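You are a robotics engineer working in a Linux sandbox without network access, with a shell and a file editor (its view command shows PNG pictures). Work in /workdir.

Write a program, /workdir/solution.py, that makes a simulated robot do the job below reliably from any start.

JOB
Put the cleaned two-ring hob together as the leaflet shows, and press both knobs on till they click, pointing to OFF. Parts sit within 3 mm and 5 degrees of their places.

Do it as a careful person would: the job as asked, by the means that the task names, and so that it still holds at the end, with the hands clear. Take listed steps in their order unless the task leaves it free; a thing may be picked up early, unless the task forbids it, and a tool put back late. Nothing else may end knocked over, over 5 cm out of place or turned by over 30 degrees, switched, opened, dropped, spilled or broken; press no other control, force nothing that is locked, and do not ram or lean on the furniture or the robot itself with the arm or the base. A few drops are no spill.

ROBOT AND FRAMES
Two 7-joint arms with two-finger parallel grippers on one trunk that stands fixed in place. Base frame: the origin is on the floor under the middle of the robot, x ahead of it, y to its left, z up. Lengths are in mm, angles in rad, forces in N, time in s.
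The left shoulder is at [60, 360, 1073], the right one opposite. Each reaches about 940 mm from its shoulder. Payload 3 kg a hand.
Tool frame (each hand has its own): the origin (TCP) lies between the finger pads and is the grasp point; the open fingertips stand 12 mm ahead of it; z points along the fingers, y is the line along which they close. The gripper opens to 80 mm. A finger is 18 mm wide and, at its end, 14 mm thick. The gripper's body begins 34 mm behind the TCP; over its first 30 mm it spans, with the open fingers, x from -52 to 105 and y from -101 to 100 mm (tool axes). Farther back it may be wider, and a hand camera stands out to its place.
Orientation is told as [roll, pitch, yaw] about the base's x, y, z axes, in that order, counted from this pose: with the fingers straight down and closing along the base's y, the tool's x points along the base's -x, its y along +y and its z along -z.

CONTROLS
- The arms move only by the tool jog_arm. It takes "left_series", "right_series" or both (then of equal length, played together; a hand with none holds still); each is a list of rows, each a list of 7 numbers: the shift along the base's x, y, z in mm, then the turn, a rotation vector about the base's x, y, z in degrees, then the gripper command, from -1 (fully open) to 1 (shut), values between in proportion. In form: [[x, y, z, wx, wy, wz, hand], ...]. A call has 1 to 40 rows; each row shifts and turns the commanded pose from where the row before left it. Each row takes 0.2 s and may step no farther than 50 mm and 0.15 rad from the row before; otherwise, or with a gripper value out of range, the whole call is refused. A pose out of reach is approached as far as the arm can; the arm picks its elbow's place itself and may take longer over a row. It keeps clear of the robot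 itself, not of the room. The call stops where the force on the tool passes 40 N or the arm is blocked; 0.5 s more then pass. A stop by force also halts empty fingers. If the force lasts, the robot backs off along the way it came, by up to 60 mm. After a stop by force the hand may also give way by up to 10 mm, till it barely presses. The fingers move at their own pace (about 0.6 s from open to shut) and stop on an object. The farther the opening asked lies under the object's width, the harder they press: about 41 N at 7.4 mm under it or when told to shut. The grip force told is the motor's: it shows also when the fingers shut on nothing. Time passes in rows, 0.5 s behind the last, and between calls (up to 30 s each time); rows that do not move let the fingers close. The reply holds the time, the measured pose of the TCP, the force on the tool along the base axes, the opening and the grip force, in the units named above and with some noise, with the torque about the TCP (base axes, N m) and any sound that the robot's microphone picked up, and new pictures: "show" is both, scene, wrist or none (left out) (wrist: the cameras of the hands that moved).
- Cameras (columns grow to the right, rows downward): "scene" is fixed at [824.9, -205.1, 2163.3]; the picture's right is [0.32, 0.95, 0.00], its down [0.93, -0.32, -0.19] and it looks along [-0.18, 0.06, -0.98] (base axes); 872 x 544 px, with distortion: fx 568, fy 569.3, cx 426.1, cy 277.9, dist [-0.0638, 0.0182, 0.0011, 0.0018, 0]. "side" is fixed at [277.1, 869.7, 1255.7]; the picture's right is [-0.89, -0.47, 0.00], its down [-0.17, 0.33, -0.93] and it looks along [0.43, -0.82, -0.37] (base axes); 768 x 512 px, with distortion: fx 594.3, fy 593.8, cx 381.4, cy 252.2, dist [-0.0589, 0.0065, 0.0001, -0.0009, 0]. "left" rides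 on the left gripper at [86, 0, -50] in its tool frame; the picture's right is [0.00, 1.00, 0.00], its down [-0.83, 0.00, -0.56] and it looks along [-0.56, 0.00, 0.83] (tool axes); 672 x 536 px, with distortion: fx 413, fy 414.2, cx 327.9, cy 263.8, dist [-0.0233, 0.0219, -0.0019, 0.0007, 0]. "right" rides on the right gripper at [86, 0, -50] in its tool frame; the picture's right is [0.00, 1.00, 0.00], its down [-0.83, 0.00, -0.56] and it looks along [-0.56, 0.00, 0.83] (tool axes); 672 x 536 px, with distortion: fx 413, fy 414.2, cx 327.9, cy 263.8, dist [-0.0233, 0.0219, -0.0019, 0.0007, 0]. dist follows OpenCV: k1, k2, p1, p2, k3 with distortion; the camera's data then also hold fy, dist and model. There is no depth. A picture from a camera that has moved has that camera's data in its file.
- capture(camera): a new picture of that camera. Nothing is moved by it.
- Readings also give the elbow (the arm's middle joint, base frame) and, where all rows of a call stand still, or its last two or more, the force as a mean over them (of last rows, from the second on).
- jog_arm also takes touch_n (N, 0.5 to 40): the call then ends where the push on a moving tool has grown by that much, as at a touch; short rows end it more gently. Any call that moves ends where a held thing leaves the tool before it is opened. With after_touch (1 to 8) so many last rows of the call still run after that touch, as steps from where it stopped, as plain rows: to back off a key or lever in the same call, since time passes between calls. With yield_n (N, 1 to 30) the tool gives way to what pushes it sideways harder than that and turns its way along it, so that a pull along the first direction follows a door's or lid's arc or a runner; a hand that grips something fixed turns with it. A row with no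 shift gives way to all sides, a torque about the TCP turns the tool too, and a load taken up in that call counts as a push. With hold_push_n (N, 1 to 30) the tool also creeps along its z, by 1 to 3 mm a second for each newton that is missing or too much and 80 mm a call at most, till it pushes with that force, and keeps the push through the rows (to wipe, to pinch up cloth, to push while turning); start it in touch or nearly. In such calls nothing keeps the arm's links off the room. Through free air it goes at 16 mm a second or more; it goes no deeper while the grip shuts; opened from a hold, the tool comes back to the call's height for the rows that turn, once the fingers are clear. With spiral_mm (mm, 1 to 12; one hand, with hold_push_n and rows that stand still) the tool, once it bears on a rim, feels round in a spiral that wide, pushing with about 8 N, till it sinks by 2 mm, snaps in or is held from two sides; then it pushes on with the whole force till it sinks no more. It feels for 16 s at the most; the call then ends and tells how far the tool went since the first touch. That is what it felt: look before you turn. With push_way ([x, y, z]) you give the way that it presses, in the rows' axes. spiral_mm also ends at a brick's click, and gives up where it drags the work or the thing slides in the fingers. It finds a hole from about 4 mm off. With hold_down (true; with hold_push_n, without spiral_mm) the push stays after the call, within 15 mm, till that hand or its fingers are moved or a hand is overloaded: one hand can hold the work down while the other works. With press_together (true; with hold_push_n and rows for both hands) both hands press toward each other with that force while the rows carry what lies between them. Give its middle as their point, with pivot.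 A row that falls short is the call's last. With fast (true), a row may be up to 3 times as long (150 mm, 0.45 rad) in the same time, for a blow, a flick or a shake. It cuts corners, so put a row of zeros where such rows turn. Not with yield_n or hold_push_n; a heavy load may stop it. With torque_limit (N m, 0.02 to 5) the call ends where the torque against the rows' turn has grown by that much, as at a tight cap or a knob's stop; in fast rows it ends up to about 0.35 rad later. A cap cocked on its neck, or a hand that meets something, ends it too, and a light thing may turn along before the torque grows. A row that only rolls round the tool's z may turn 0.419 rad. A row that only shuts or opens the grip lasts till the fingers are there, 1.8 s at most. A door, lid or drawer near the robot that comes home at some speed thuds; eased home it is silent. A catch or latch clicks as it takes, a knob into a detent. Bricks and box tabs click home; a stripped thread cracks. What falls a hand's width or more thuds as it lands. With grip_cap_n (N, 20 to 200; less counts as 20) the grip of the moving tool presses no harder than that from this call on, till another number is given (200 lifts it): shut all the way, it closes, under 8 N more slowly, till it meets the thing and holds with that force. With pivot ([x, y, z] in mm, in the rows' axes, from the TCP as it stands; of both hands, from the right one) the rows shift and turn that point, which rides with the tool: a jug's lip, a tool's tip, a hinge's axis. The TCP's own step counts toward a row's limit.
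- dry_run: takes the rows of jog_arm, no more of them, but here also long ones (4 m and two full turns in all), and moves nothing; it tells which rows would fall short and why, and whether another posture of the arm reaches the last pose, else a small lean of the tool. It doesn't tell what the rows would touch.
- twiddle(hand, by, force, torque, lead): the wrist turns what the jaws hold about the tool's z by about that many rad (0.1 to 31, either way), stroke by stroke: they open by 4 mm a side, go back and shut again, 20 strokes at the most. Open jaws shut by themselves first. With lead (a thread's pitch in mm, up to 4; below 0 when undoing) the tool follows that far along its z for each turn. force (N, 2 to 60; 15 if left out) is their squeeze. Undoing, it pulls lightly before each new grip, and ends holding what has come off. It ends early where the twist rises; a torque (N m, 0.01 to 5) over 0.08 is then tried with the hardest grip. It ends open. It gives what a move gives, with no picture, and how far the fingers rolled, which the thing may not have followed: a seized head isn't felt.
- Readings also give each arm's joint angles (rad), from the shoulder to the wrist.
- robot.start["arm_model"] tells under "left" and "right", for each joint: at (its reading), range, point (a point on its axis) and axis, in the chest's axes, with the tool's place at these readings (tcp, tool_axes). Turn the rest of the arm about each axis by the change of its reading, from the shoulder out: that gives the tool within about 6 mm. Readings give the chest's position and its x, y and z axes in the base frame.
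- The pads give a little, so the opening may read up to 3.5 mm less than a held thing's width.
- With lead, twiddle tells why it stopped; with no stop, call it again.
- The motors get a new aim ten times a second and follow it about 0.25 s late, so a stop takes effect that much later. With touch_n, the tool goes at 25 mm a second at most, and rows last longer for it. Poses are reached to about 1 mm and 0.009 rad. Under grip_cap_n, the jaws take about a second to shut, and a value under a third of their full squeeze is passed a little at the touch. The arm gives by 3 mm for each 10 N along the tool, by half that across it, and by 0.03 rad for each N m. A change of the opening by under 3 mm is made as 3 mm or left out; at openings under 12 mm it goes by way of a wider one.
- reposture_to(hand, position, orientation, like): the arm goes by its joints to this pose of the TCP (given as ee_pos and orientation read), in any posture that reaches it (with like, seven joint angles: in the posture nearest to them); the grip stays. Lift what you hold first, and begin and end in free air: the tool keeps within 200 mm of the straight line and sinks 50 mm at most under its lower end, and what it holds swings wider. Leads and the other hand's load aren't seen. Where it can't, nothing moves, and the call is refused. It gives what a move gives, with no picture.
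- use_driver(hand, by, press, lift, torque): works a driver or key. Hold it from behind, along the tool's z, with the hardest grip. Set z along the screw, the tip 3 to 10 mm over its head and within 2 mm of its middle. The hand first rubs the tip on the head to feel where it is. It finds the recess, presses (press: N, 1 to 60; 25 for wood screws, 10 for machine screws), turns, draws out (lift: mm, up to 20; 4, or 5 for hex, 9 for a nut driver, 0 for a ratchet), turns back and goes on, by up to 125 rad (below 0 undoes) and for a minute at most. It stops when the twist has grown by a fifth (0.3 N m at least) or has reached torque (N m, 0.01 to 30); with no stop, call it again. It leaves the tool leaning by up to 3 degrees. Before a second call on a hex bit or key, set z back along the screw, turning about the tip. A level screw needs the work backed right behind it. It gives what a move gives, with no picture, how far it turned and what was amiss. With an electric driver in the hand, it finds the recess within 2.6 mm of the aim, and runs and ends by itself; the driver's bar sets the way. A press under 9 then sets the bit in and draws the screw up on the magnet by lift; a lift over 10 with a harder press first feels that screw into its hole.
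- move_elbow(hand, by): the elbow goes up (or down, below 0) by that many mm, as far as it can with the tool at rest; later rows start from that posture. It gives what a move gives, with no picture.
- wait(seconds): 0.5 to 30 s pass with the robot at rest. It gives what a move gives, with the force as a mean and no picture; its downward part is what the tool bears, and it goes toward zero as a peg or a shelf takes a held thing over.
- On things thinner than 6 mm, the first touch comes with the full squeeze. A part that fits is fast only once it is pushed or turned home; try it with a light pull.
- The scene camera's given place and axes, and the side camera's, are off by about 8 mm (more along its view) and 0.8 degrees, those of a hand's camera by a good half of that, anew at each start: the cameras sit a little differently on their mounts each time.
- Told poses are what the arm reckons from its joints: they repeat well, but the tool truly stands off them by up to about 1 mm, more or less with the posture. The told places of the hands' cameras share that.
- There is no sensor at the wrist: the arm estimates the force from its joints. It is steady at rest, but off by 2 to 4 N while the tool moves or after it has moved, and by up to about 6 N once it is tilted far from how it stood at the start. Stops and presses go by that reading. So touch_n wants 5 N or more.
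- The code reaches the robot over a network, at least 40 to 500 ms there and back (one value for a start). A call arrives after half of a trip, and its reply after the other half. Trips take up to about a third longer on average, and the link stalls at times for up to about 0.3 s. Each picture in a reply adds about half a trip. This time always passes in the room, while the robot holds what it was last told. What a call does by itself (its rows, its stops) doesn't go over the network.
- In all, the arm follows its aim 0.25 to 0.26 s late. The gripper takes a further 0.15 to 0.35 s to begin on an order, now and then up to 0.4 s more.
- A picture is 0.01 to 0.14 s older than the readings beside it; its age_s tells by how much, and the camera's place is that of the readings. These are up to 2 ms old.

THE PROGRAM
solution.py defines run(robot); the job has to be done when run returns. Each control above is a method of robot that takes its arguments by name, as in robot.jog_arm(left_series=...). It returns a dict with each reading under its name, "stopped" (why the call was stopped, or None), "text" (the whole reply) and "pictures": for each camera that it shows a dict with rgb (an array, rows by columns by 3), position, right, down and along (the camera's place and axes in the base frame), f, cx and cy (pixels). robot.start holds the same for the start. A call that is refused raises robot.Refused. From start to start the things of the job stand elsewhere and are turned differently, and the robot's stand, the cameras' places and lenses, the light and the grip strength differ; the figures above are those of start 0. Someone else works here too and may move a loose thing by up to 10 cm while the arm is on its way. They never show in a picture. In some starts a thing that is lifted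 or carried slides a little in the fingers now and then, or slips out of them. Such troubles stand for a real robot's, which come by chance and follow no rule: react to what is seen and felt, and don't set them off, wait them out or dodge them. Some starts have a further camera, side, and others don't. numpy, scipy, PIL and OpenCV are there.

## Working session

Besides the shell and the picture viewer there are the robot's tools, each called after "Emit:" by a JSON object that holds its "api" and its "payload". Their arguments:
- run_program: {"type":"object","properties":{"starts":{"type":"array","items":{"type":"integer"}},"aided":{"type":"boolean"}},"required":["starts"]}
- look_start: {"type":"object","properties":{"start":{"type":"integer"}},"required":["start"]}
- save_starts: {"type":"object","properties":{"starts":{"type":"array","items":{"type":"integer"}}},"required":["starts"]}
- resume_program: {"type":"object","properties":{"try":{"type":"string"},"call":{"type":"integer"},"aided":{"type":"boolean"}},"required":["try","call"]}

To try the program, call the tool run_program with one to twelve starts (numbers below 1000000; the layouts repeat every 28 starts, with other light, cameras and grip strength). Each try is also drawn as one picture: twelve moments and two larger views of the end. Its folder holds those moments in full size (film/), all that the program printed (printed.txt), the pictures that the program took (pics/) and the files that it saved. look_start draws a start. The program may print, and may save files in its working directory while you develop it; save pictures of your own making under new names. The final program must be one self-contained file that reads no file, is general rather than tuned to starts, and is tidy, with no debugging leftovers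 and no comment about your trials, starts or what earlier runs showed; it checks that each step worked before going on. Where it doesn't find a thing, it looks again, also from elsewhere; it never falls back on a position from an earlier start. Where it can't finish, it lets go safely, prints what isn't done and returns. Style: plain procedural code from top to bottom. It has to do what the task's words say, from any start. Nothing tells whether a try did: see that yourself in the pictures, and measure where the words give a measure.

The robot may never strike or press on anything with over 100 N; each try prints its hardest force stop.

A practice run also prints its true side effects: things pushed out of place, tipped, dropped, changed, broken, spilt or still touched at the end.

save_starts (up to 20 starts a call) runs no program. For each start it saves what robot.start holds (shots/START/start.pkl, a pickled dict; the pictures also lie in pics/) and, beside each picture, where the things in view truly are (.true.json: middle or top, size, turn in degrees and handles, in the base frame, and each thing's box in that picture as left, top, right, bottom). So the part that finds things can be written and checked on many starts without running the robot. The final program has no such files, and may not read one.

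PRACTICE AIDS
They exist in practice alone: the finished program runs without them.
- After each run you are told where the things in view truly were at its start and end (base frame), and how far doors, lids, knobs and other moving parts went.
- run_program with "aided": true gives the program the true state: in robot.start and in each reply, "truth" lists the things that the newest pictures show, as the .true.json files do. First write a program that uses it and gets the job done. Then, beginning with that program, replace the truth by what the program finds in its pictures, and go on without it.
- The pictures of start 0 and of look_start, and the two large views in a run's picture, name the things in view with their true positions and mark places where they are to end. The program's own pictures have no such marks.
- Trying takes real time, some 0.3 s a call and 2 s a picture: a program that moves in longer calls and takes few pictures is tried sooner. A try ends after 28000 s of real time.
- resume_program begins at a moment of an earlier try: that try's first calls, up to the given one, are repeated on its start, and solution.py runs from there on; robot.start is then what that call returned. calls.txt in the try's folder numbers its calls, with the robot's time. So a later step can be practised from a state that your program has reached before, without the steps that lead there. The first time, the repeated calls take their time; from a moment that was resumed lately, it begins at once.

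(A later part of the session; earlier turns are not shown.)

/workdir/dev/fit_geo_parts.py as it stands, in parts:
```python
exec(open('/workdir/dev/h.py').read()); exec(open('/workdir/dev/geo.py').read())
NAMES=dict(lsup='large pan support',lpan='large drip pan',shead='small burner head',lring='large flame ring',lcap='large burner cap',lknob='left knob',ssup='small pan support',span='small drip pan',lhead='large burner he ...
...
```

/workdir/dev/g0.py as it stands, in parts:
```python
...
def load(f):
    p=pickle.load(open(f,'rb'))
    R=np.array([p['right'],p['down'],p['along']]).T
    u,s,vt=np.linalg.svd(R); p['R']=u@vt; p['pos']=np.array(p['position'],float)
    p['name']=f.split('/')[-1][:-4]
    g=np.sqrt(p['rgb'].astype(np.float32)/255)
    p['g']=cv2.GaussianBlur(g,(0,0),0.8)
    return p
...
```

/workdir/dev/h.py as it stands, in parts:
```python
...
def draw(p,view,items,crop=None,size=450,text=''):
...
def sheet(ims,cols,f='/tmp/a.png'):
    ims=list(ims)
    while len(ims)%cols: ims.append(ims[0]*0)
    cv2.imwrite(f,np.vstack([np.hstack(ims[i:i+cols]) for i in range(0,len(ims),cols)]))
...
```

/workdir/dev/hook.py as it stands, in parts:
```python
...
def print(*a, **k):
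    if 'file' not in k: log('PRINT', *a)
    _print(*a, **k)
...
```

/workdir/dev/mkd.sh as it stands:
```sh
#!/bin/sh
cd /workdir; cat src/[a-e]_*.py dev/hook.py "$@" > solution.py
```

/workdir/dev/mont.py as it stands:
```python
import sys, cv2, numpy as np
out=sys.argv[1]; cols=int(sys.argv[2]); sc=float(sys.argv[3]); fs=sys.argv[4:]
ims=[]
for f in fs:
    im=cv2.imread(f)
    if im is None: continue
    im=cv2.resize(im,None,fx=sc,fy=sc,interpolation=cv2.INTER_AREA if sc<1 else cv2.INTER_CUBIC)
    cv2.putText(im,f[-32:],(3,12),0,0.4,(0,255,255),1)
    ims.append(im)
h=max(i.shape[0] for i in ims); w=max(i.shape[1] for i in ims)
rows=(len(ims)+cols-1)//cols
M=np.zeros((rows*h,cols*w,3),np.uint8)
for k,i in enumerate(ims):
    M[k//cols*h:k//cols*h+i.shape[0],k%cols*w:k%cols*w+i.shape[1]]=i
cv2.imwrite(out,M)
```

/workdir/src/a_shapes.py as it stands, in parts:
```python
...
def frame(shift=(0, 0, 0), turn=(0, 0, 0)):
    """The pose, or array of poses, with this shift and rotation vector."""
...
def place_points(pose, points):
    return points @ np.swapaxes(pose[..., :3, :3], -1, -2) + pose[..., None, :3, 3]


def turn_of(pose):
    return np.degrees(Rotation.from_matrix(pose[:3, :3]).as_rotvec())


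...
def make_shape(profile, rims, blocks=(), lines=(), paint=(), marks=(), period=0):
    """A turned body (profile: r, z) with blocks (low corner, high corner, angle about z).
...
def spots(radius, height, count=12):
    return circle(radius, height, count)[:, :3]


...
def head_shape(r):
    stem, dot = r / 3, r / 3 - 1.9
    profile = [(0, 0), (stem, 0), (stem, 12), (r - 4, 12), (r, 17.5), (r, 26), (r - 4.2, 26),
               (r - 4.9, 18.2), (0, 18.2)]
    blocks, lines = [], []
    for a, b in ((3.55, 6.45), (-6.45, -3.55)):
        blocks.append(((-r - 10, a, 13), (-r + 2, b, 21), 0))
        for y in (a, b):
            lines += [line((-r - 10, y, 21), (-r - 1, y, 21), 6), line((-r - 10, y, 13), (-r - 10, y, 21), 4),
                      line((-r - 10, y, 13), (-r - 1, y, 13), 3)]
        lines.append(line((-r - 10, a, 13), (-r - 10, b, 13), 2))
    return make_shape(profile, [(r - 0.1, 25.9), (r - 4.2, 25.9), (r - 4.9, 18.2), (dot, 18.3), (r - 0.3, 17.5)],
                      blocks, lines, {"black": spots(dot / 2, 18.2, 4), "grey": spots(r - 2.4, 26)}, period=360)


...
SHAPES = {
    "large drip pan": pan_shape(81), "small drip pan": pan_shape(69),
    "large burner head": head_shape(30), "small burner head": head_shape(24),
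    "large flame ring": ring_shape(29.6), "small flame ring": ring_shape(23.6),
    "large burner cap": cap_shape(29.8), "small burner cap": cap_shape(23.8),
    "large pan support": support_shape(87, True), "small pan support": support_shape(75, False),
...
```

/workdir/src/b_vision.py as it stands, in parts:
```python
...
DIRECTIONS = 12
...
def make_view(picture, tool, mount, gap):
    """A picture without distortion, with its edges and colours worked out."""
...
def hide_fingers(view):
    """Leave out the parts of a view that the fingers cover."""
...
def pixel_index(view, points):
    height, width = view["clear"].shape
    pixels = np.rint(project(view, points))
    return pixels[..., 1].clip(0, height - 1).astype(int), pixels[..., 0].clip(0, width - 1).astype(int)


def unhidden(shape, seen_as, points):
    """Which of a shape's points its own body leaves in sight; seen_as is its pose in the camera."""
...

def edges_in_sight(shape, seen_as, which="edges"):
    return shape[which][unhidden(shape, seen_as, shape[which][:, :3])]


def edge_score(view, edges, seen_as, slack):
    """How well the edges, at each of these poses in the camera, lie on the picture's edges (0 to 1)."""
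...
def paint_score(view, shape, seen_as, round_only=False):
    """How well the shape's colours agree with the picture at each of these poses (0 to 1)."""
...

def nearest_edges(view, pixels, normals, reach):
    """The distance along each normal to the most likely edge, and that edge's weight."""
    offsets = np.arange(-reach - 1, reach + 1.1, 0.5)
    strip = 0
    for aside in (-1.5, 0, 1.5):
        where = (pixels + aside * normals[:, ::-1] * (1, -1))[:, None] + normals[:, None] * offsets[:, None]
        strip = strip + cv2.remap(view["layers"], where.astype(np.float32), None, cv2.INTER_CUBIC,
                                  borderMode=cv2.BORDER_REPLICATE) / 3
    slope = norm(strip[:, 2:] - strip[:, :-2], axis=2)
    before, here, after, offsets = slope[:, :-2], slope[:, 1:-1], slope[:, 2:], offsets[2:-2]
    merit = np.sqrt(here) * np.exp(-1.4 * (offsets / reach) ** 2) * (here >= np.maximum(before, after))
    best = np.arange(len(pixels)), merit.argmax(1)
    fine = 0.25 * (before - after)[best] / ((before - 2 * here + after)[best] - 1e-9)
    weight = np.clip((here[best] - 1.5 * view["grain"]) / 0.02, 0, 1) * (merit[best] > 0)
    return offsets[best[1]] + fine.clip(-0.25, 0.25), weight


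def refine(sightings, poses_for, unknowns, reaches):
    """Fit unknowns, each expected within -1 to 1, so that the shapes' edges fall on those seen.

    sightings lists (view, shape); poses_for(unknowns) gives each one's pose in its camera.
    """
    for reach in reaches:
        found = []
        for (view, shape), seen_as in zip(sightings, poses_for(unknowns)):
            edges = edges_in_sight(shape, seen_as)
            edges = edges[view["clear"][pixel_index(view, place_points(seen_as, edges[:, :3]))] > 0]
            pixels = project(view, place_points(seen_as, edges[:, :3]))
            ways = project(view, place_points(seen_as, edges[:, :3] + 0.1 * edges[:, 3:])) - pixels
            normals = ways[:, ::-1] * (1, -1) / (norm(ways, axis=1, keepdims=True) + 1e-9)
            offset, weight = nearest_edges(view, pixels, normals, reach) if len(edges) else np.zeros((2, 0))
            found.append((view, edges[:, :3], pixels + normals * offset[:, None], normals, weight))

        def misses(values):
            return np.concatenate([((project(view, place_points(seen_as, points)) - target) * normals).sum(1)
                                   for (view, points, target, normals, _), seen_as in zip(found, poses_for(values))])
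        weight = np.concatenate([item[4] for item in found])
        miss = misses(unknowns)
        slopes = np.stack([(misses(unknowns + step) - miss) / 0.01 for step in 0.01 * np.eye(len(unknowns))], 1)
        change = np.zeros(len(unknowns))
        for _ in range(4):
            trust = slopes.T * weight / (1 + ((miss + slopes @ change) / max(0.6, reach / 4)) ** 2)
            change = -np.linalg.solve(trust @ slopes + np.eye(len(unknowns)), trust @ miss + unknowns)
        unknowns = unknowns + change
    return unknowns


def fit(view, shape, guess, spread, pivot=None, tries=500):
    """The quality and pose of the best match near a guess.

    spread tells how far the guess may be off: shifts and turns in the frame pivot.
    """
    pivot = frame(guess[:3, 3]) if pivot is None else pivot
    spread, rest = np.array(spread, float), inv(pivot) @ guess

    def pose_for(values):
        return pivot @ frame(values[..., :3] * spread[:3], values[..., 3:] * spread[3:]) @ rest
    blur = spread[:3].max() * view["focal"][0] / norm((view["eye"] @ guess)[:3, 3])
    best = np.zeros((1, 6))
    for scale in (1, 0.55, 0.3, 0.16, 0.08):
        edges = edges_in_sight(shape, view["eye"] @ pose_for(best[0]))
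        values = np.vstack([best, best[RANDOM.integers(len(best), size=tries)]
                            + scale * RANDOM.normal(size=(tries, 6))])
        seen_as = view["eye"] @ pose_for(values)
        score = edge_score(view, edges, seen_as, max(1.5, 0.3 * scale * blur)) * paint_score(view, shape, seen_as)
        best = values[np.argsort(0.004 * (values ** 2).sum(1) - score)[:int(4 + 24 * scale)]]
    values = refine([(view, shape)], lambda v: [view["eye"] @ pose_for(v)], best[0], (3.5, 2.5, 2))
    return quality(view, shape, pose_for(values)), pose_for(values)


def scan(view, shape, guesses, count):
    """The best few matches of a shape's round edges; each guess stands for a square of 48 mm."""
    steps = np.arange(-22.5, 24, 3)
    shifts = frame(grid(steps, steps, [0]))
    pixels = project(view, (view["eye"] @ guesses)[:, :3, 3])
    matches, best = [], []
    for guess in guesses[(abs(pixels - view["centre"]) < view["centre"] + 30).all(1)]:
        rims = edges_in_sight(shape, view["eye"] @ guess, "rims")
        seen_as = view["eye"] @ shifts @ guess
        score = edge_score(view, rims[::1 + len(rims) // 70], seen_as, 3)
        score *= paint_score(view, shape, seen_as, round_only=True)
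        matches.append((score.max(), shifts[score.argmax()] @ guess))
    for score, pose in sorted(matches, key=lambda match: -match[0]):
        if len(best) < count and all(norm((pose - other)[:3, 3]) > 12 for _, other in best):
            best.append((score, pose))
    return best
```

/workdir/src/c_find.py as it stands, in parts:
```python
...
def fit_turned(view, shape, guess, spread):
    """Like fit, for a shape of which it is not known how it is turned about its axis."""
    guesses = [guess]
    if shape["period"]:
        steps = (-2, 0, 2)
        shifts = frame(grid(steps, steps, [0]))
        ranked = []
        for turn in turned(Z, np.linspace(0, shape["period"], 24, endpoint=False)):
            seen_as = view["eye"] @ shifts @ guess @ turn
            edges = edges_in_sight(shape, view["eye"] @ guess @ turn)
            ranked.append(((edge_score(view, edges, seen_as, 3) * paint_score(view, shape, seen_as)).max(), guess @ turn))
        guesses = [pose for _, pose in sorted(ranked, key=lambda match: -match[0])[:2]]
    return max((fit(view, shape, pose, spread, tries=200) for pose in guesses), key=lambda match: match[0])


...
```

```bash
cd /workdir && cut -c1-210 runs/011_start2/log.txt
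```

```text
calibrated right hob (729.4,-79.3,897.6 y0.3 t0.0) mount change [-0.4  0.4 -0.3] [-0.  -0.1 -0.6] pics 3 6
calibrated left hob (728.4,-79.7,897.0 y-0.2 t0.0) mount change [ 2.9 -1.1  2.4] [-0.3  0.1  0.6] pics 7 10
  survey 13 None
  survey pics 11 14
      large burner cap (789.6,499.3,820.4 y-0.2 t0.5)
      large burner head (601.9,-594.1,822.0 y40.1 t0.2)
      large drip pan (850.5,304.6,821.5 y-0.2 t0.1)
      large flame ring (690.9,454.1,820.9 y-0.2 t1.2)
      large pan support (653.2,299.5,822.1 y-0.0 t0.3)
      small burner cap (727.7,-653.8,821.1 y0.3 t0.7)
      small burner head (589.4,473.1,820.6 y41.2 t1.7)
      small drip pan (831.4,-453.7,822.6 y0.2 t0.3)
      small flame ring (692.2,-579.3,821.4 y0.3 t0.2)
      small pan support (644.5,-449.0,822.6 y90.2 t0.4)
      wok ring (874.9,-622.5,821.0 y0.3 t0.6)
      right knob (606.8,-739.3,821.4 y173.2 t2.1)
      left knob (901.2,491.1,820.7 y12.5 t2.0)
== large drip pan call 34 t 103.4 cpu 40
   pick plan ('left', '(830.0,382.4,840.1 y14.8 t13.1)', 2, True, 'reach 674')
   look v15 q0.73 (849.8,305.2,822.4 y-0.2 t0.5) moved [-0.7  0.6  0.9]  ERR [-1.1  0.2 -0.8] dyaw 0 ttilt 0
   pick plan ('left', '(829.5,383.0,841.1 y14.8 t13.0)', 2, True, 'reach 675')
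      #39 l {'touch_n': 8} [829.4 382.3 841.4] F [0.6, 0.8, 2.9] gap 24.3  []
   hold v16 q0.55 gap 1.3 (844.6,309.9,846.7 y-1.4 t11.4) change [-4.   0.   1.4] [-0.7 -0.5 -1. ]  ERR [-1.   0.2 -0.6] dyaw 0 ttilt 11
   hold v17 q0.60 gap 1.3 (728.9,50.6,939.8 y-30.3 t0.5) change [-0.9  0.3  0.4] [-0.4  0.5 -0.3]  ERR [-1.   1.7  0.7] dyaw 0 ttilt 0
      #46 l {'touch_n': 6} [752.1 126.2 916.2] F [2.0, 0.1, 1.5] gap 1.3 stopped in row 20 (left hand): the force on the tool changed by as much as was asked; the commanded pose now l []
   lowered to (752.3,126.2,915.2 y-13.9 t24.0) miss [-0.2  0.   1. ] reach 640
   look v18 q0.87 (729.5,48.8,897.2 y-30.6 t0.2) moved [ 1.5 -1.7 -1.1]  ERR [-0.5 -0.2 -0.9] dyaw 0 ttilt 0
   seat True (0.7,-1.5,0.2 y-30.4 t0.2)
== small drip pan call 51 t 151.6 cpu 42
   pick plan ('right', '(783.1,-502.3,841.0 y-44.7 t13.3)', 2, True, 'reach 625')
   look v19 q0.72 (831.5,-454.3,822.7 y0.2 t0.2) moved [ 0.1 -0.6  0.1]  ERR [ 0.4  0.7 -0.5] dyaw 0 ttilt 0
   pick plan ('right', '(783.2,-502.9,841.2 y-44.8 t13.2)', 2, True, 'reach 626')
      #56 r {'touch_n': 8} [ 783.4 -503.4  841.7] F [0.0, -1.4, -0.3] gap 23.8  []
   hold v20 q0.55 gap 2.5 (828.3,-457.9,848.3 y0.1 t11.3) change [ 0.  -0.1  0.4] [ 0.6 -0.1  0. ]  ERR [ 0.5  0.3 -1. ] dyaw 0 ttilt 11
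   hold v21 q0.61 gap 2.5 (728.9,-214.9,939.8 y45.3 t0.0) change [-0.5 -0.1 -0.3] [0.1 0.1 0.1]  ERR [-0.1  0.1 -0.4] dyaw 0 ttilt 0
      #63 r {'touch_n': 6} [ 730.  -283.1  916.9] F [-0.1, -1.9, -0.4] gap 2.5 stopped in row 21 (right hand): the force on the tool changed by as much as was asked; the commanded pose now  []
   lowered to (730.3,-282.9,916.6 y0.3 t24.5) miss [-0.3 -0.2  0.3] reach 582
   look v22 q0.87 (729.9,-213.9,897.6 y45.3 t0.2) moved [ 0.2  0.6 -0.3]  ERR [-0.2  1.1 -0.6] dyaw 0 ttilt 0
   seat True (-0.2,0.4,0.0 y45.1 t0.2)
== large burner head call 68 t 192.3 cpu 44
   pick plan ('right', '(601.9,-594.1,847.0 y70.1 t0.2)', 60, True, 'reach 503')
   look v23 q0.72 (601.7,-594.0,822.2 y39.7 t0.4) moved [-0.2  0.1  0.2]  ERR [ 0.8  0.7 -0.8] dyaw -0 ttilt 0
   pick plan ('right', '(601.6,-594.1,847.2 y69.7 t0.4)', 60, True, 'reach 502')
      #72 r {'touch_n': 8} [ 601.6 -594.1  847.6] F [0.1, -2.1, 0.1] gap 80.0  []
   hold v24 q0.68 gap 59.1 (601.2,-593.9,862.8 y40.1 t0.5) change [-0.4 -0.1  0.5] [0.3 0.7 0.5]  ERR [ 0.5  0.8 -0.2] dyaw 0 ttilt 0
   hold v25 q0.69 gap 59.1 (728.4,51.8,926.8 y0.5 t0.4) change [ 0.5  0.1 -0.2] [ 0.3 -0.4 -0.2]  ERR [ 0.3  0.7 -1.2] dyaw -0 ttilt 0
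      #79 r {'touch_n': 6} [728.4  51.2 927.6] F [1.8, -1.9, 2.5] gap 59.1  []
   lowered to (728.5,50.9,928.3 y29.9 t0.7) miss [-0.1  0.3 -0.7] reach 700
   look v26 q0.75 (727.9,51.2,903.4 y1.2 t0.1) moved [-0.7  0.1  0.6]  ERR [-0.1  1.1 -0.6] dyaw 0 ttilt 0
   seat True (-0.8,0.5,-0.2 y0.9 t0.1)
== small burner head call 84 t 227.7 cpu 46
   pick plan ('left', '(584.8,473.1,845.3 y1.2 t34.7)', 48, True, 'reach 364')
   look v27 q0.43 (588.3,473.8,822.3 y-139.3 t0.3) moved [-1.1  0.7  1.7]  ERR [ 7.1  6.1 -0.7] dyaw 180 ttilt 0
  survey ['small burner head'] [589.4 473.1 820.6]
  survey pics 28 28
      small burner head (589.1,473.2,820.9 y41.0 t1.6)
   pick plan ('left', '(584.6,473.1,845.6 y1.0 t34.6)', 48, True, 'reach 364')
   look v29 q0.41 (589.1,474.3,822.4 y40.4 t0.2) moved [0.  1.2 1.6]  ERR [ 0.3  0.1 -0.5] dyaw -1 ttilt 0
  survey ['small burner head'] [589.1 473.2 820.9]
  survey pics 30 30
      small burner head (589.4,473.2,821.1 y41.1 t1.4)
   pick plan ('left', '(585.0,473.1,845.8 y1.1 t34.4)', 48, True, 'reach 364')
   look v31 q0.42 (589.0,473.8,822.4 y-169.6 t0.3) moved [-0.3  0.6  1.3]  ERR [ 9.   3.8 -0.6] dyaw 149 ttilt 0
  survey ['small burner head'] [589.4 473.2 821.1]
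  survey pics 32 32
      small burner head (589.6,473.7,820.8 y41.4 t1.5)
   pick plan ('left', '(585.8,474.0,845.6 y-0.4 t29.2)', 48, True, 'reach 378')
   look v33 q0.68 (589.4,474.0,821.8 y41.1 t0.5) moved [-0.2  0.3  1. ]  ERR [ 0.6 -0.3 -1.2] dyaw 0 ttilt 0
   pick plan ('left', '(586.1,474.5,846.6 y-0.6 t28.4)', 48, True, 'reach 380')
      #104 l {'touch_n': 8} [586.3 475.3 846.4] F [0.9, 3.2, 2.1] gap 70.0  []
   hold v34 q0.37 gap 46.9 (588.0,474.3,858.5 y34.6 t10.9) change [ 0.8  3.5 -2.3] [14.9  1.7 -2.5]  ERR [ 1.2 -0.6 -4.2] dyaw -6 ttilt 1
PRINT small burner head: the small burner head is not in the hand
  survey ['small burner head'] [588.  474.3 858.5]
      #110 l {} [ 470.1  472.7 1039.9] F [2.7, 2.3, 0.8] gap 80.0  ['heard: thud']
  survey pics 35 35
      small burner head (588.9,473.7,821.0 y41.2 t1.5)
   pick plan ('left', '(585.0,474.2,845.7 y-0.6 t29.4)', 48, True, 'reach 377')
   look v36 q0.35 (592.5,462.3,823.7 y166.5 t4.9) moved [  3.7 -11.4   2.7]  ERR [-26.7  25.6   0.2] dyaw 125 ttilt 0
  survey ['small burner head'] [588.9 473.7 821. ]
  survey pics 37 37
      small burner head (629.3,437.3,820.9 y42.9 t1.6)
   pick plan ('left', '(625.9,434.8,845.7 y43.2 t34.0)', 48, True, 'reach 409')
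   look v38 q0.51 (629.0,438.2,822.3 y41.3 t0.1) moved [-0.3  0.9  1.3]  ERR [ 0.3 -0.1 -0.8] dyaw -1 ttilt 0
  survey ['small burner head'] [629.3 437.3 820.9]
  survey pics 39 39
      small burner head (629.0,437.6,821.5 y168.2 t1.7)
   pick plan ('left', '(629.1,438.2,846.5 y-161.4 t9.7)', 48, True, 'reach 505')
   look v40 q0.79 (628.4,438.5,822.3 y41.5 t0.4) moved [-0.6  0.9  0.7]  ERR [-0.4  0.1 -0.8] dyaw -0 ttilt 0
   pick plan ('left', '(625.4,435.9,847.1 y41.5 t33.4)', 48, True, 'reach 409')
   look v41 q0.58 (628.8,438.7,822.5 y41.2 t0.1) moved [0.4 0.2 0.3]  ERR [-0.   0.4 -0.5] dyaw -1 ttilt 0
   pick plan ('left', '(625.8,436.2,847.4 y41.2 t33.1)', 48, True, 'reach 410')
      #127 l {'touch_n': 8} [626.9 435.1 847.1] F [0.9, 2.1, 2.9] gap 69.9  []
   hold v42 q0.56 gap 46.6 (630.0,438.6,863.0 y41.1 t1.5) change [ 1.1 -0.1  0.7] [ 0.2 -1.3 -0. ]  ERR [ 1.   1.1 -0.2] dyaw -1 ttilt 0
   hold v43 q0.52 gap 46.6 (648.1,-79.2,911.2 y1.7 t1.1) change [-0.7  0.4 -0.4] [-1.   0.4  1.3]  ERR [ 1.3  0.8 -0.8] dyaw 1 ttilt 2
      #134 l {'touch_n': 6} [644.9 -80.6 922.4] F [1.8, 0.5, 6.2] gap 46.6  []
   lowered to (644.5,-80.3,922.2 y-1.2 t32.2) miss [ 0.4 -0.3  0.2] reach 567
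   pick plan ('right', '(648.7,-80.1,922.8 y0.3 t0.3)', 48, True, 'reach 566')
   look v44 q0.78 (647.3,-80.2,897.6 y-0.6 t0.1) moved [-1.5 -0.2 -0.2]  ERR [-0.7  0.8 -0.4] dyaw -1 ttilt 0
   pick plan ('right', '(647.3,-80.2,922.6 y-0.6 t0.1)', 48, True, 'reach 565')
      #142 r {'touch_n': 8} [646.8 -80.3 922.5] F [0.2, -2.1, -1.7] gap 70.0  []
   hold v45 q0.71 gap 46.6 (648.5,-80.1,937.5 y-0.5 t0.3) change [ 0.7  0.1 -0.4] [-0.1 -0.1  0.3]  ERR [-0.5  0.9 -0.5] dyaw -0 ttilt 0
   hold v46 q0.71 gap 46.6 (730.2,-215.2,927.5 y0.4 t0.1) change [ 0.4 -0.1 -0.1] [ 0.1 -0.3  0.1]  ERR [ 0.2  0.7 -0.5] dyaw 0 ttilt 0
      #149 r {'touch_n': 6} [ 729.2 -214.4  929. ] F [0.6, -2.5, -1.7] gap 46.6 stopped in row 12 (right hand): the force on the tool changed by as much as was asked; the commanded pose now  []
   lowered to (729.2,-214.3,929.1 y-0.1 t0.3) miss [ 0.  -0.1 -0.1] reach 601
   look v47 q0.76 (729.6,-214.4,903.7 y0.4 t0.2) moved [-0.4  0.   0.2]  ERR [-0.4  0.6 -0.3] dyaw 0 ttilt 0
   seat True (-0.4,-0.0,0.1 y0.1 t0.2)
== large flame ring call 154 t 432.6 cpu 98
   pick plan ('left', '(690.5,454.4,841.6 y-30.2 t1.0)', 59, True, 'reach 547')
   look v48 q0.83 (690.3,455.2,823.0 y-0.2 t0.4) moved [-0.5  0.9  2.1]  ERR [-0.8  0.2  0.4] dyaw 0 ttilt 0
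   pick plan ('left', '(690.2,455.3,843.7 y-30.2 t0.4)', 59, True, 'reach 549')
      #159 l {'touch_n': 8} [689.6 455.3 843.6] F [-0.7, 2.3, 2.0] gap 79.6  []
   hold v49 q0.70 gap 59.4 (690.1,454.9,863.4 y-0.4 t0.1) change [-0.2  0.2  0.2] [ 0.4  0.1 -0. ]  ERR [-0.9 -0.   0.8] dyaw 0 ttilt 0
   hold v50 q0.70 gap 59.4 (728.6,50.7,939.7 y-0.4 t0.3) change [-0.1 -0.1  0. ] [-0.1  0.  -0. ]  ERR [-1.4  0.7  0.1] dyaw 0 ttilt 0
      #166 l {'touch_n': 6} [728.8  51.  943. ] F [1.6, 1.0, 0.6] gap 59.4 stopped in row 9 (left hand): the force on the tool changed by as much as was asked; the commanded pose now li []
   lowered to (729.1,50.2,941.5 y-30.2 t0.3) miss [-0.3  0.8  1.5] reach 653
   look v51 q0.78 (729.8,50.5,923.2 y0.1 t0.3) moved [ 1.2 -0.4  0.7]  ERR [-0.2  0.6  1.6] dyaw 0 ttilt 0
   seat True (1.0,0.3,2.2 y0.3 t0.3)
== small flame ring call 171 t 468.0 cpu 100
   pick plan ('right', '(692.3,-579.4,842.1 y-44.7 t0.2)', 47, True, 'reach 582')
   look v52 q0.81 (691.2,-579.3,823.0 y0.3 t0.5) moved [-1.1  0.1  1.6]  ERR [0.1 0.8 0.4] dyaw 0 ttilt 0
   pick plan ('right', '(691.0,-579.1,843.7 y-44.7 t0.5)', 47, True, 'reach 579')
      #177 r {'touch_n': 8} [ 691.1 -579.   843.3] F [1.2, -2.2, -0.1] gap 68.7  []
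   hold v53 q0.66 gap 46.8 (690.0,-578.2,863.4 y0.5 t0.8) change [-0.9  1.   0.9] [ 0.9  0.5 -0. ]  ERR [-1.   1.7  0.8] dyaw 0 ttilt 0
   hold v54 q0.72 gap 46.8 (729.7,-214.7,940.0 y0.2 t0.9) change [ 0.1 -0.1 -0.3] [-0.7 -0.4  0. ]  ERR [-1.3  1.4 -0.6] dyaw 0 ttilt 1
      #184 r {'touch_n': 6} [ 730.8 -214.8  942.3] F [-2.1, -1.6, 1.6] gap 46.8  []
   lowered to (730.8,-215.1,941.6 y-44.7 t0.3) miss [-0.   0.3  0.7] reach 603
   look v55 q0.76 (730.0,-214.3,922.7 y0.2 t0.2) moved [-0.1 -0.3  0.4]  ERR [-1.1  1.7  1.1] dyaw 0 ttilt 0
   seat True (-0.1,0.1,1.1 y-0.1 t0.2)
== large burner cap call 189 t 506.2 cpu 101
   pick plan ('left', '(789.7,499.5,838.5 y-0.2 t0.3)', 60, True, 'reach 655')
   look v56 q0.93 (788.6,499.6,823.4 y-0.2 t0.1) moved [-1.2  0.1  3.1]  ERR [-0.4 -0.4  0.4] dyaw 0 ttilt 0
   pick plan ('left', '(788.6,499.6,841.6 y-0.2 t0.1)', 60, True, 'reach 654')
      #194 l {'touch_n': 8} [788.5 499.5 841.6] F [-0.7, 1.0, -0.8] gap 80.0  []
   hold v57 q0.87 gap 58.3 (787.6,499.4,863.1 y-0.2 t0.2) change [-0.3 -0.  -0.2] [-0.1  0.1  0. ]  ERR [-1.4 -0.6  0.1] dyaw 0 ttilt 0
   hold v58 q0.75 gap 58.3 (728.8,49.6,950.9 y-0.2 t0.6) change [ 0.3 -0.2 -0.5] [-0.4 -0.1 -0. ]  ERR [-1.2 -0.3 -0.1] dyaw 0 ttilt 0
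      #201 l {'touch_n': 6} [729.3  49.3 953.8] F [0.8, 2.4, 0.3] gap 58.3 stopped in row 8 (left hand): the force on the tool changed by as much as was asked; the commanded pose now li []
   lowered to (728.8,50.3,952.9 y-0.2 t0.6) miss [ 0.5 -1.   0.9] reach 656
PRINT large burner cap: the left hand did not get where it was to go (None)
  survey ['large burner cap'] [729.3  49.2 934.9]
  survey pics 59 59
      large burner cap (761.4,43.1,898.7 y-0.3 t8.4)
   pick plan ('left', '(760.0,44.2,916.8 y-0.5 t3.5)', 60, True, 'reach 678')
PRINT large burner cap: the left hand did not get where it was to go (None)
  survey ['large burner cap'] [761.4  43.1 898.7]
  survey pics 60 60
      large burner cap (763.7,44.8,898.3 y-0.3 t9.4)
   pick plan ('left', '(760.7,44.5,916.3 y-15.3 t9.4)', 60, True, 'reach 653')
   look v61 q0.20 (763.4,54.1,898.8 y-0.2 t9.7) moved [-0.3  9.3  0.5]  ERR [ 32.2   5.1 -36.3] dyaw 0 ttilt 0
  survey ['large burner cap'] [763.7  44.8 898.3]
  survey pics 62 62
      large burner cap (929.0,-12.0,832.0 y90.6 t37.3)
   pick plan None
PRINT large burner cap: no way to grip the large burner cap
  survey ['large burner cap'] [929. -12. 832.]
  survey pics 63 63
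      large burner cap (933.0,-41.5,832.4 y90.3 t31.2)
   pick plan None
PRINT large burner cap: no way to grip the large burner cap
  survey ['large burner cap'] [933.  -41.5 832.4]
  survey pics 64 64
      large burner cap (777.3,42.0,903.2 y-134.4 t8.7)
   pick plan ('left', '(775.2,43.7,921.2 y15.6 t8.7)', 60, True, 'reach 666')
   look v65 q0.12 (777.8,42.4,903.6 y-134.5 t9.2) moved [0.5 0.4 0.4]  ERR [ 46.9  -6.  -31.5] dyaw 0 ttilt 0
  survey ['large burner cap'] [777.3  42.  903.2]
  survey pics 66 66
      large burner cap (763.5,44.7,898.2 y-0.3 t9.3)
   pick plan ('left', '(760.6,44.8,916.2 y-15.3 t9.3)', 60, True, 'reach 652')
   look v67 q0.20 (764.4,53.2,898.6 y-0.2 t9.8) moved [1.  8.5 0.3]  ERR [ 33.3   4.4 -36.5] dyaw 0 ttilt 0
  survey ['large burner cap'] [763.5  44.7 898.2]
  survey pics 68 68
      large burner cap (761.7,44.0,898.9 y-0.2 t8.9)
   pick plan ('left', '(760.0,44.9,917.0 y-0.4 t3.1)', 60, True, 'reach 676')
PRINT large burner cap: the left hand did not get where it was to go (None)
  survey ['large burner cap'] [761.7  44.  898.9]
  survey pics 69 69
      large burner cap (762.2,44.4,899.1 y-0.2 t9.1)
   pick plan ('left', '(759.4,45.1,917.1 y-0.2 t9.1)', 60, True, 'reach 649')
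   look v70 q0.15 (764.2,44.6,899.5 y-0.2 t8.8) moved [2.  0.2 0.4]  ERR [ 33.2  -4.1 -35.6] dyaw 0 ttilt 0
  survey ['large burner cap'] [762.2  44.4 899.1]
  survey pics 71 71
      large burner cap (762.0,44.2,899.0 y-0.3 t9.1)
   pick plan ('left', '(759.2,45.0,917.0 y-0.3 t9.1)', 60, True, 'reach 649')
   look v72 q0.15 (765.2,44.9,899.4 y-0.3 t8.4) moved [3.2 0.7 0.4]  ERR [ 34.2  -3.8 -35.7] dyaw 0 ttilt 0
  survey ['large burner cap'] [762.   44.2 899. ]
  survey pics 73 73
      large burner cap (763.1,44.3,898.2 y-0.4 t9.7)
   pick plan ('left', '(760.0,44.3,916.1 y-15.4 t9.7)', 60, True, 'reach 650')
   look v74 q0.15 (763.1,53.2,898.0 y-0.2 t11.5) moved [ 0.   8.9 -0.2]  ERR [ 31.7   4.4 -37.2] dyaw 0 ttilt 0
  survey ['large burner cap'] [763.1  44.3 898.2]
  survey pics 75 75
      large burner cap (928.5,-18.2,831.8 y90.7 t36.6)
   pick plan None
PRINT large burner cap: no way to grip the large burner cap
  survey ['large burner cap'] [928.5 -18.2 831.8]
  survey pics 76 76
      large burner cap (921.5,-164.9,832.3 y90.1 t32.5)
   pick plan None
PRINT large burner cap: no way to grip the large burner cap
  survey ['large burner cap'] [ 921.5 -164.9  832.3]
  survey pics 77 77
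      large burner cap (802.4,-203.7,909.0 y90.2 t32.9)
   pick plan None
PRINT large burner cap: no way to grip the large burner cap
PRINT Stopped: the large burner cap could not be put in its place
PRINT Not done: large burner cap, small burner cap, large pan support, small pan support, wok ring, left knob, right knob
end call 265 cpu 211
```

```bash
cd /workdir && cd runs/011_start2 && python3 ../../dev/mont.py /tmp/a.png 4 0.72 o027.jpg o029.jpg o033.jpg o034.jpg o038.jpg o041.jpg o042.jpg o043.jpg o016.jpg o017.jpg o020.jpg o021.jpg; sed -n 200,210p calls.txt | cut -c1-600
```

```text
200 533.1 s jog_arm
201 535.8 s jog_arm
202 537.8 s jog_arm
203 539.7 s jog_arm
204 541.2 s jog_arm
205 542.9 s jog_arm
206 543.9 s jog_arm
207 545.0 s jog_arm
208 546.2 s jog_arm
209 548.5 s jog_arm
210 548.9 s capture
```

View /tmp/a.png

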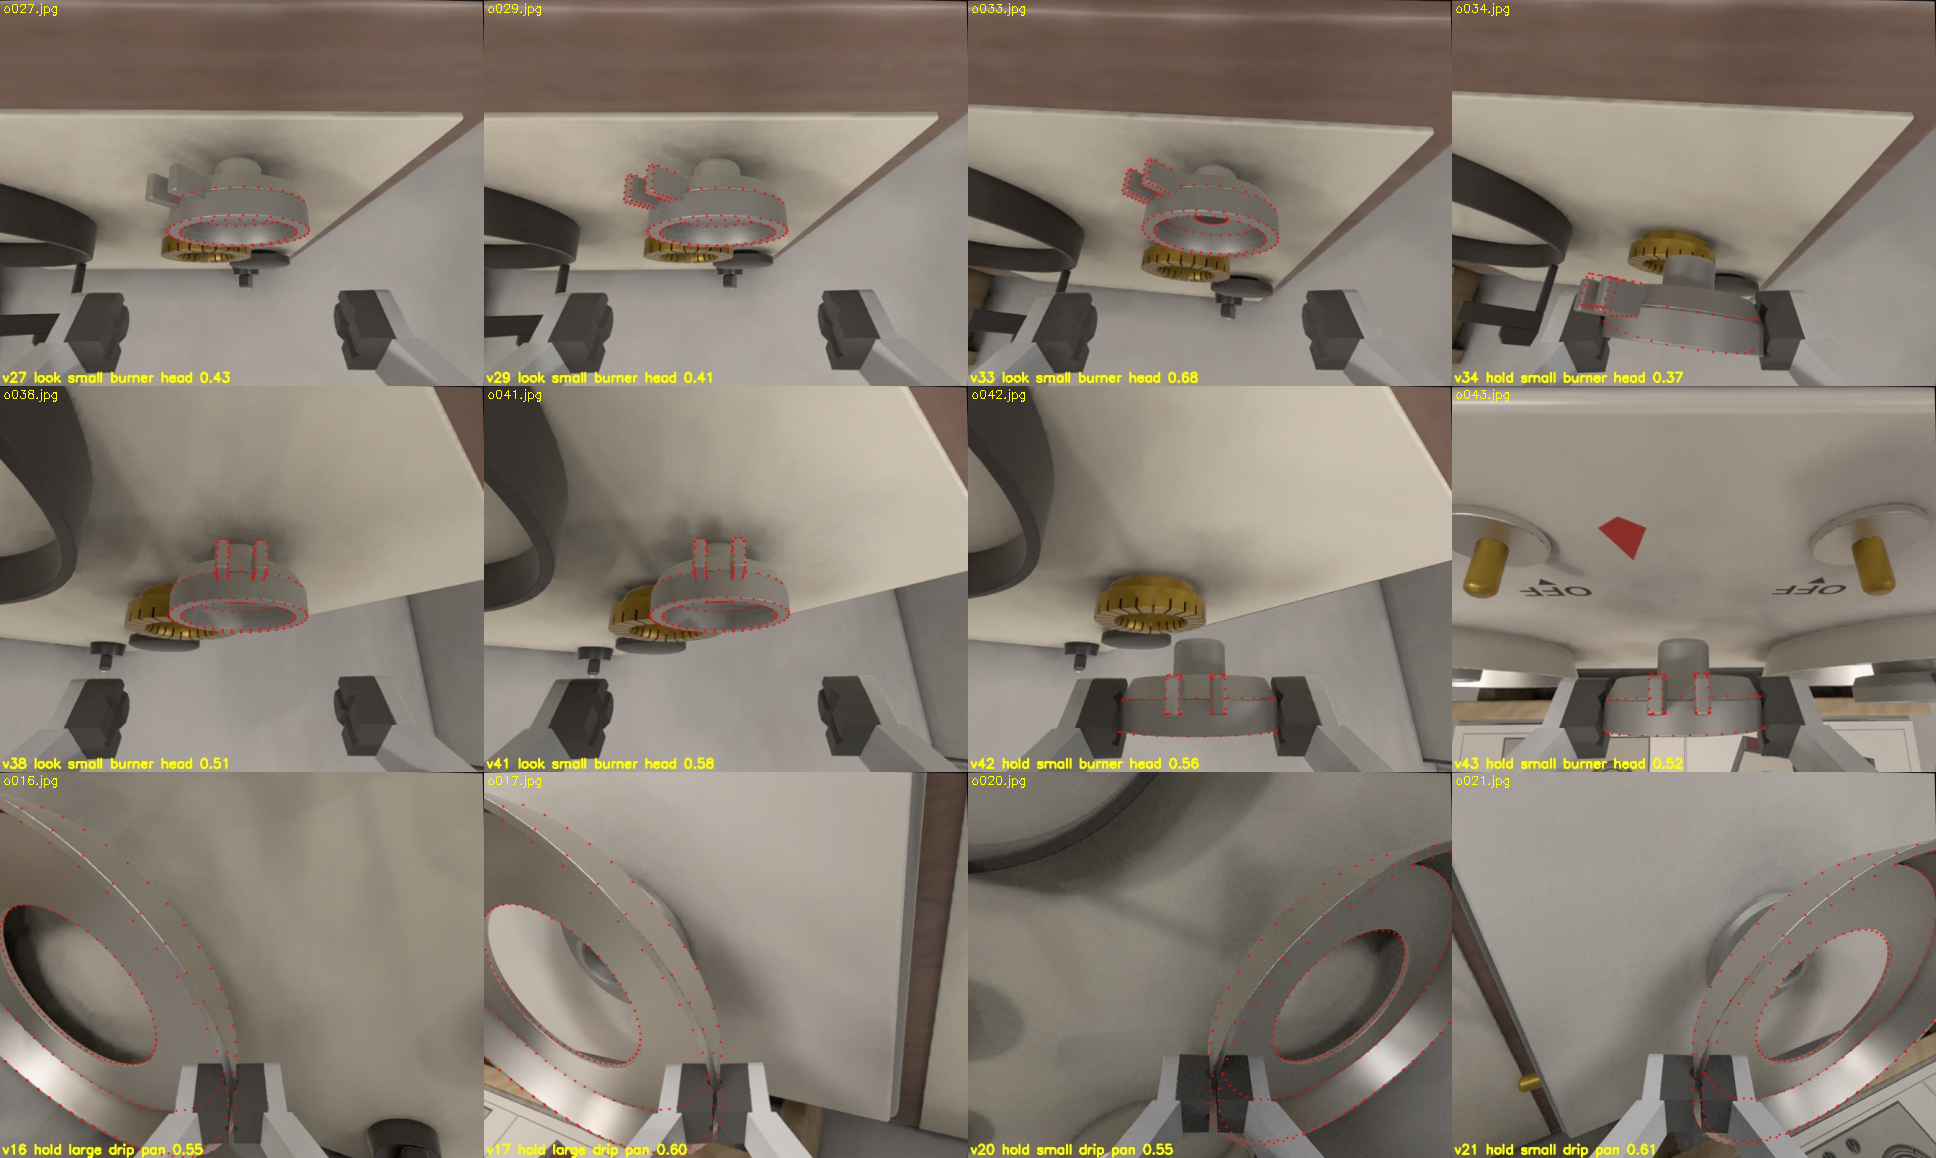

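```bash
cd /workdir && export OMP_NUM_THREADS=1 && python3 - <<'EOF'
s=open('src/b_vision.py').read()
old=s[s.index('def edges_in_sight'):s.index('def nearest_edges')]
new='''def in_sight(shape, seen_as, round_only=False):
    """The edges and the coloured spots of a shape that show at this pose in the camera."""
    edges, paint = (shape["rims"], shape["round paint"]) if round_only else (shape["edges"], shape["paint"])
    return (edges[unhidden(shape, seen_as, edges[:, :3])],
            {colour: points[unhidden(shape, seen_as, points)] for colour, points in paint.items()})


def likeness(view, edges, paint, seen_as, slack):
    """How well edges and coloured spots agree with the picture at each of these poses in the camera (0 to 1)."""
    points = place_points(seen_as, edges[:, :3])
    ways = edges[:, 3:] @ np.swapaxes(seen_as[..., :3, :3], -1, -2)
    flat = ways[..., :2] * points[..., 2:] - points[..., :2] * ways[..., 2:]
    direction = np.rint(np.arctan2(flat[..., 1], flat[..., 0]) * DIRECTIONS / np.pi).astype(int) % DIRECTIONS
    row, column = pixel_index(view, points)
    match = 1 / (1 + (view["distance"][direction, row, column] / slack) ** 2)
    clear = view["clear"][row, column]
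    count = clear.sum(-1)
    score = (match * clear).sum(-1) / (count + 0.25 * (len(edges) - count) + 1e-9)
    for colour, points in paint.items():
        index = pixel_index(view, place_points(seen_as, points))
        clear = view["clear"][index]
        score *= 0.4 + 0.6 * ((view["paint"][colour][index] * clear).sum(-1) + 0.5) / (clear.sum(-1) + 0.5)
    return score


def quality(view, shape, pose):
    seen_as = view["eye"] @ pose
    return float(likeness(view, *in_sight(shape, seen_as), seen_as, 1.8))


'''
s=s.replace(old,new)
s=s.replace("            edges = edges_in_sight(shape, seen_as)\n","            edges, _ = in_sight(shape, seen_as)\n")
s=s.replace('''        edges = edges_in_sight(shape, view["eye"] @ pose_for(best[0]))
''','''        edges, paint = in_sight(shape, view["eye"] @ pose_for(best[0]))
''')
s=s.replace('''        seen_as = view["eye"] @ pose_for(values)
        score = edge_score(view, edges, seen_as, max(1.5, 0.3 * scale * blur)) * paint_score(view, shape, seen_as)
''','''        score = likeness(view, edges, paint, view["eye"] @ pose_for(values), max(1.5, 0.3 * scale * blur))
''')
s=s.replace('''        rims = edges_in_sight(shape, view["eye"] @ guess, "rims")
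        seen_as = view["eye"] @ shifts @ guess
        score = edge_score(view, rims[::1 + len(rims) // 70], seen_as, 3)
        score *= paint_score(view, shape, seen_as, round_only=True)
''','''        rims, paint = in_sight(shape, view["eye"] @ guess, round_only=True)
        score = likeness(view, rims[::1 + len(rims) // 70], paint, view["eye"] @ shifts @ guess, 3)
''')
open('src/b_vision.py','w').write(s)
s=open('src/c_find.py').read()
s=s.replace('''            seen_as = view["eye"] @ shifts @ guess @ turn
            edges = edges_in_sight(shape, view["eye"] @ guess @ turn)
            ranked.append(((edge_score(view, edges, seen_as, 3) * paint_score(view, shape, seen_as)).max(), guess @ turn))
''','''            edges, paint = in_sight(shape, view["eye"] @ guess @ turn)
            ranked.append((likeness(view, edges, paint, view["eye"] @ shifts @ guess @ turn, 3).max(), guess @ turn))
''')
open('src/c_find.py','w').write(s)
s=open('src/a_shapes.py').read()
s=s.replace('''    return make_shape(profile, [(r - 0.1, 25.9), (r - 4.2, 25.9), (r - 4.9, 18.2), (dot, 18.3), (r - 0.3, 17.5)],
                      blocks, lines, {"black": spots(dot / 2, 18.2, 4), "grey": spots(r - 2.4, 26)}, period=360)''',
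'''    rims = [(r - 0.1, 25.9), (r - 4.2, 25.9), (r - 4.9, 18.2), (dot, 18.3), (r - 0.3, 17.5), (r - 4, 12), (stem, 0)]
    paint = {"black": spots(dot / 2, 18.2, 4), "grey": spots(r - 2.4, 26)}
    return make_shape(profile, rims, blocks, lines, paint, period=360)''')
open('src/a_shapes.py','w').write(s)
for f in ('dev/h.py','dev/hook.py','dev/geo.py'):
    s=open(f).read()
    import re
    s=re.sub(r"edges_in_sight\(sh, ?view\['eye'\] ?@ ?pose\)","in_sight(sh,view['eye']@pose)[0]",s)
    open(f,'w').write(s)
EOF
grep -n edges_in_sight dev/*.py src/*.py | cut -c1-160; cat dev/geo.py dev/fit_geo_parts.py
cat >> dev/h.py <<'EOF'
def lv(run,n):
    p=pickle.load(open(glob.glob(f'/workdir/runs/{run}*/v{n:03d}.pkl')[0] if '*' in run or not os.path.isdir('/workdir/runs/'+run) else f'/workdir/runs/{run}/v{n:03d}.pkl','rb'))
    p['rgb']=cv2.imdecode(p['rgb'],1)
    return p,hide_fingers(make_view(p,p['tool'],p['mount'],p['gap']))
def tpose(p,name):
    T=[t for t in p['truth'] if t['name']==name or ('knob' in name and 'knob' in t['name'])]
    if not T: return None
    t=min(T,key=lambda t:norm(t['centre']-p['tool'][:3,3]))
    return frame(t['centre'],Z*(t['yaw']+90))@frame([5 if 'head' in name else 0,0,-SHAPES[name]['height']/2])
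EOF
cat > /tmp/t.py <<'EOF'
exec(open('/workdir/dev/h.py').read())
ims=[]
for n,name in [(27,'small burner head'),(33,'small burner head'),(34,'small burner head'),(42,'small burner head'),(43,'small burner head'),(23,'large burner head'),(48,'large flame ring'),(51,'large flame ring')]:
    p,v=lv('011_start2',n); t=tpose(p,name)
    s,q=fit(v,SHAPES[name],t,(2,2,2,3,3,3)); print(n,round(s,2),(q-t)[:3,3],turn_of(q@inv(t)))
    ims.append(draw(p,v,[(SHAPES[name],q)],True,470,f'{n} {s:.2f}'))
sheet(ims,4)
EOF
python3 /tmp/t.py
```

```text
# dev: joint fit of shared rim offsets (dr,dz) with per-group unknowns
def rimdirs(shape,name):
    E=shape['edges']; out={}
    if 'rims' in shape:
        n=len(shape['rims']); r=np.hypot(E[:,0],E[:,1]).round(2); z=E[:,2].round(2)
        for rr,zz in sorted(set(zip(r[:n],z[:n]))):
            m=(r==rr)&(z==zz)&(np.arange(len(E))<n)
            out[name,rr,zz,'r']=m[:,None]*np.c_[E[:,:2]/rr,0*r]; out[name,rr,zz,'z']=m[:,None]*Z
    else:
        ids=np.tile(np.repeat([0,1,2,3],[6,8,6,8]),2); sd=np.sign(E[:,1])[:,None]*Y
        for i,(a,b) in enumerate([('x','z'),('y','x'),('x','z'),('y','z')]):
            for k in(a,b): out[name,i,0,k]=(ids==i)[:,None]*{'x':X,'z':Z,'y':sd}[k]
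    return out
def geofit(groups,its=3,sig=.5,reach=2.5,off=None):
    """groups: dict(sight=[(view,shape,name)],poses_for,v,extra(v)->residuals)"""
    off=off or {}
    for it in range(its):
        blocks=[]; keys=sorted(set(k for g in groups for _,sh,n in g['sight'] for k in rimdirs(sh,n)),key=str); ix={k:i for i,k in enumerate(keys)}
        H=np.eye(len(keys))/sig**2; b=np.array([off.get(k,0) for k in keys])/sig**2; res=[]; cnt=np.zeros(len(keys))
        for g in groups:
            v=g['v']; P0=g['poses_for'](v); PP=[g['poses_for'](v+s) for s in .01*np.eye(len(v))]; A=[];B=[];M=[];W=[]
            for j,((view,sh,n),sa) in enumerate(zip(g['sight'],P0)):
                D=rimdirs(sh,n); pts=sh['edges'][:,:3]+sum(d*off.get(k,0) for k,d in D.items())
                m=view['clear'][pixel_index(view,place_points(sa,pts))]>0
                if not m.any(): continue
                m&=unhidden(sh,sa,sh['edges'][:,:3])
                if not m.any(): continue
                pts=pts[m]; px=project(view,place_points(sa,pts)); w=project(view,place_points(sa,pts+.1*sh['edges'][m,3:]))-px; nr=w[:,::-1]*(1,-1)/(norm(w,axis=1,keepdims=True)+1e-9)
                o,wt=nearest_edges(view,px,nr,reach); f=lambda s,q:((project(view,place_points(s,q))-px)*nr).sum(1)/.01
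                A.append(np.stack([f(Q[j],pts) for Q in PP],1)); bb=np.zeros((len(pts),len(keys)))
                for k,d in D.items(): bb[:,ix[k]]=f(sa,pts+.01*d[m])
                B.append(bb); M.append(-o); W.append(wt/(1+(o/.7)**2))
            A=np.vstack(A);B=np.vstack(B);M=np.concatenate(M);W=np.concatenate(W); res.append(abs(M[W>.05]))
            cnt+=(B!=0).T@W
            Ha=(A.T*W)@A+np.eye(len(v)); ba=(A.T*W)@M+v; C=(A.T*W)@B
            if 'extra' in g:
                e=g['extra'](v); J=np.stack([(g['extra'](v+s)-e)/.01 for s in .01*np.eye(len(v))],1); Ha+=J.T@J; ba+=J.T@e
            Hi=inv(Ha); H+=(B.T*W)@B-C.T@Hi@C; b+=(B.T*W)@M-C.T@Hi@ba; blocks.append((Hi,ba,C))
        d=-np.linalg.solve(H,b)
        for k in keys: off[k]=off.get(k,0)+d[ix[k]]
        for g,(Hi,ba,C) in zip(groups,blocks): g['v']=g['v']-Hi@(ba+C@d)
        print('it',it,'median px',np.median(np.concatenate(res)).round(3),flush=True)
    last=None
    for k in keys:
        if k[:3]!=last: print('\n' if last is None or k[0]!=last[0] else ' |',k[0] if last is None or k[0]!=last[0] else '','(%g,%g) n%d'%(k[1],k[2],cnt[ix[k]]),end=' ')
        last=k[:3]; print('d%s %.2f'%(k[3],off[k]),end=' ')
    print(); return off
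exec(open('/workdir/dev/h.py').read()); exec(open('/workdir/dev/geo.py').read())
NAMES=dict(lsup='large pan support',lpan='large drip pan',shead='small burner head',lring='large flame ring',lcap='large burner cap',lknob='left knob',ssup='small pan support',span='small drip pan',lhead='large burner head',sring='small flame ring',scap='small burner cap',rknob='left knob',wok='wok ring')
G=[]; SH=[]
def view_of(p,s,h): return hide_fingers(make_view(p,p['tool'],MOUNT[s,h],p['gap']))
def group(name,ps,vs,t,tag):
    sh=SHAPES[name]; T=true_pose(t)
    q,T1=max((fit(v,sh,T,(1,1,.3,.3,.3,2)) for v in vs),key=lambda m:m[0]); sp=np.array([1,1,.3,.3,.3,2])
    pf=lambda v:[w['eye']@T@frame(v[:3]*sp[:3],v[3:]*sp[3:]) for w in vs]
    D=inv(T)@T1; v=refine([(w,sh) for w in vs],pf,np.r_[D[:3,3],turn_of(D)]/sp,(4,3,2))
    G.append(dict(sight=[(w,sh,name) for w in vs],poses_for=pf,v=v,ps=ps,tag=tag,sp=sp))
for k,name in NAMES.items():
    h='left' if k in('lsup','lpan','shead','lring','lcap','lknob') else 'right'
    ps=[ld(f) for f in sorted(glob.glob(f'/workdir/runs/004_start0/v_{k}_*.pkl'))]
    by={}
    for p in ps:
        t=[t for t in p['truth'] if key(t)==name and ('knob' not in name or (t['centre'][1]>0)==(h=='left'))]
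        if t: by.setdefault(tuple(t[0]['centre']),(t[0],[]))[1].append(p)
    for t,pp in by.values(): group(name,pp,[view_of(p,0,h) for p in pp],t,k)
for s in (3,5,7,8,13,14,17,19,21,22,25):
  for h in('left','right'):
    ps=[ld(f'/workdir/runs/007_start{s}/{h}_sur{i}.pkl') for i in(0,1)]; vs=[view_of(p,s,h) for p in ps]
    for t in ps[0]['truth']:
        if key(t) in SHAPES and t['tilt']==0 and (t['centre'][1]>0)==(h=='left') and t['centre'] in [u['centre'] for u in ps[1]['truth']]: group(key(t),ps,vs,t,f'{s}')
off=geofit(G,4,sig=1,reach=2.5)
ims=[draw(g['ps'][i],g['sight'][i][0],[(g['sight'][i][1],inv(g['sight'][i][0]['eye'])@g['poses_for'](g['v'])[i])],1,470,g['tag']) for g in G if g['tag'] in NAMES and g['tag'] not in('rknob','sring','scap','span','ssup','shead') for i in range(len(g['ps']))[:2]]
sheet(ims[:16],4)
27 0.74 [ 1.1  -0.25 -1.  ] [-0.24 -0.48  0.1 ]
33 0.66 [ 0.92 -0.29 -1.25] [-0.22 -0.59  0.24]
34 0.72 [-0.75  0.28 -0.87] [ 0.18  0.41 -0.8 ]
42 0.71 [ 0.23 -0.02 -0.46] [ 0.6  -0.39 -1.7 ]
43 0.66 [ 0.41 -0.09 -0.91] [ 0.28  1.24 -1.18]
23 0.72 [ 0.91  0.89 -0.84] [ 0.11 -0.45 -0.13]
48 0.82 [-0.73  0.17  0.42] [-0.37 -0.15 -0.  ]
51 0.79 [-0.13  0.51  1.57] [-0.24 -0.19 -0.  ]
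```

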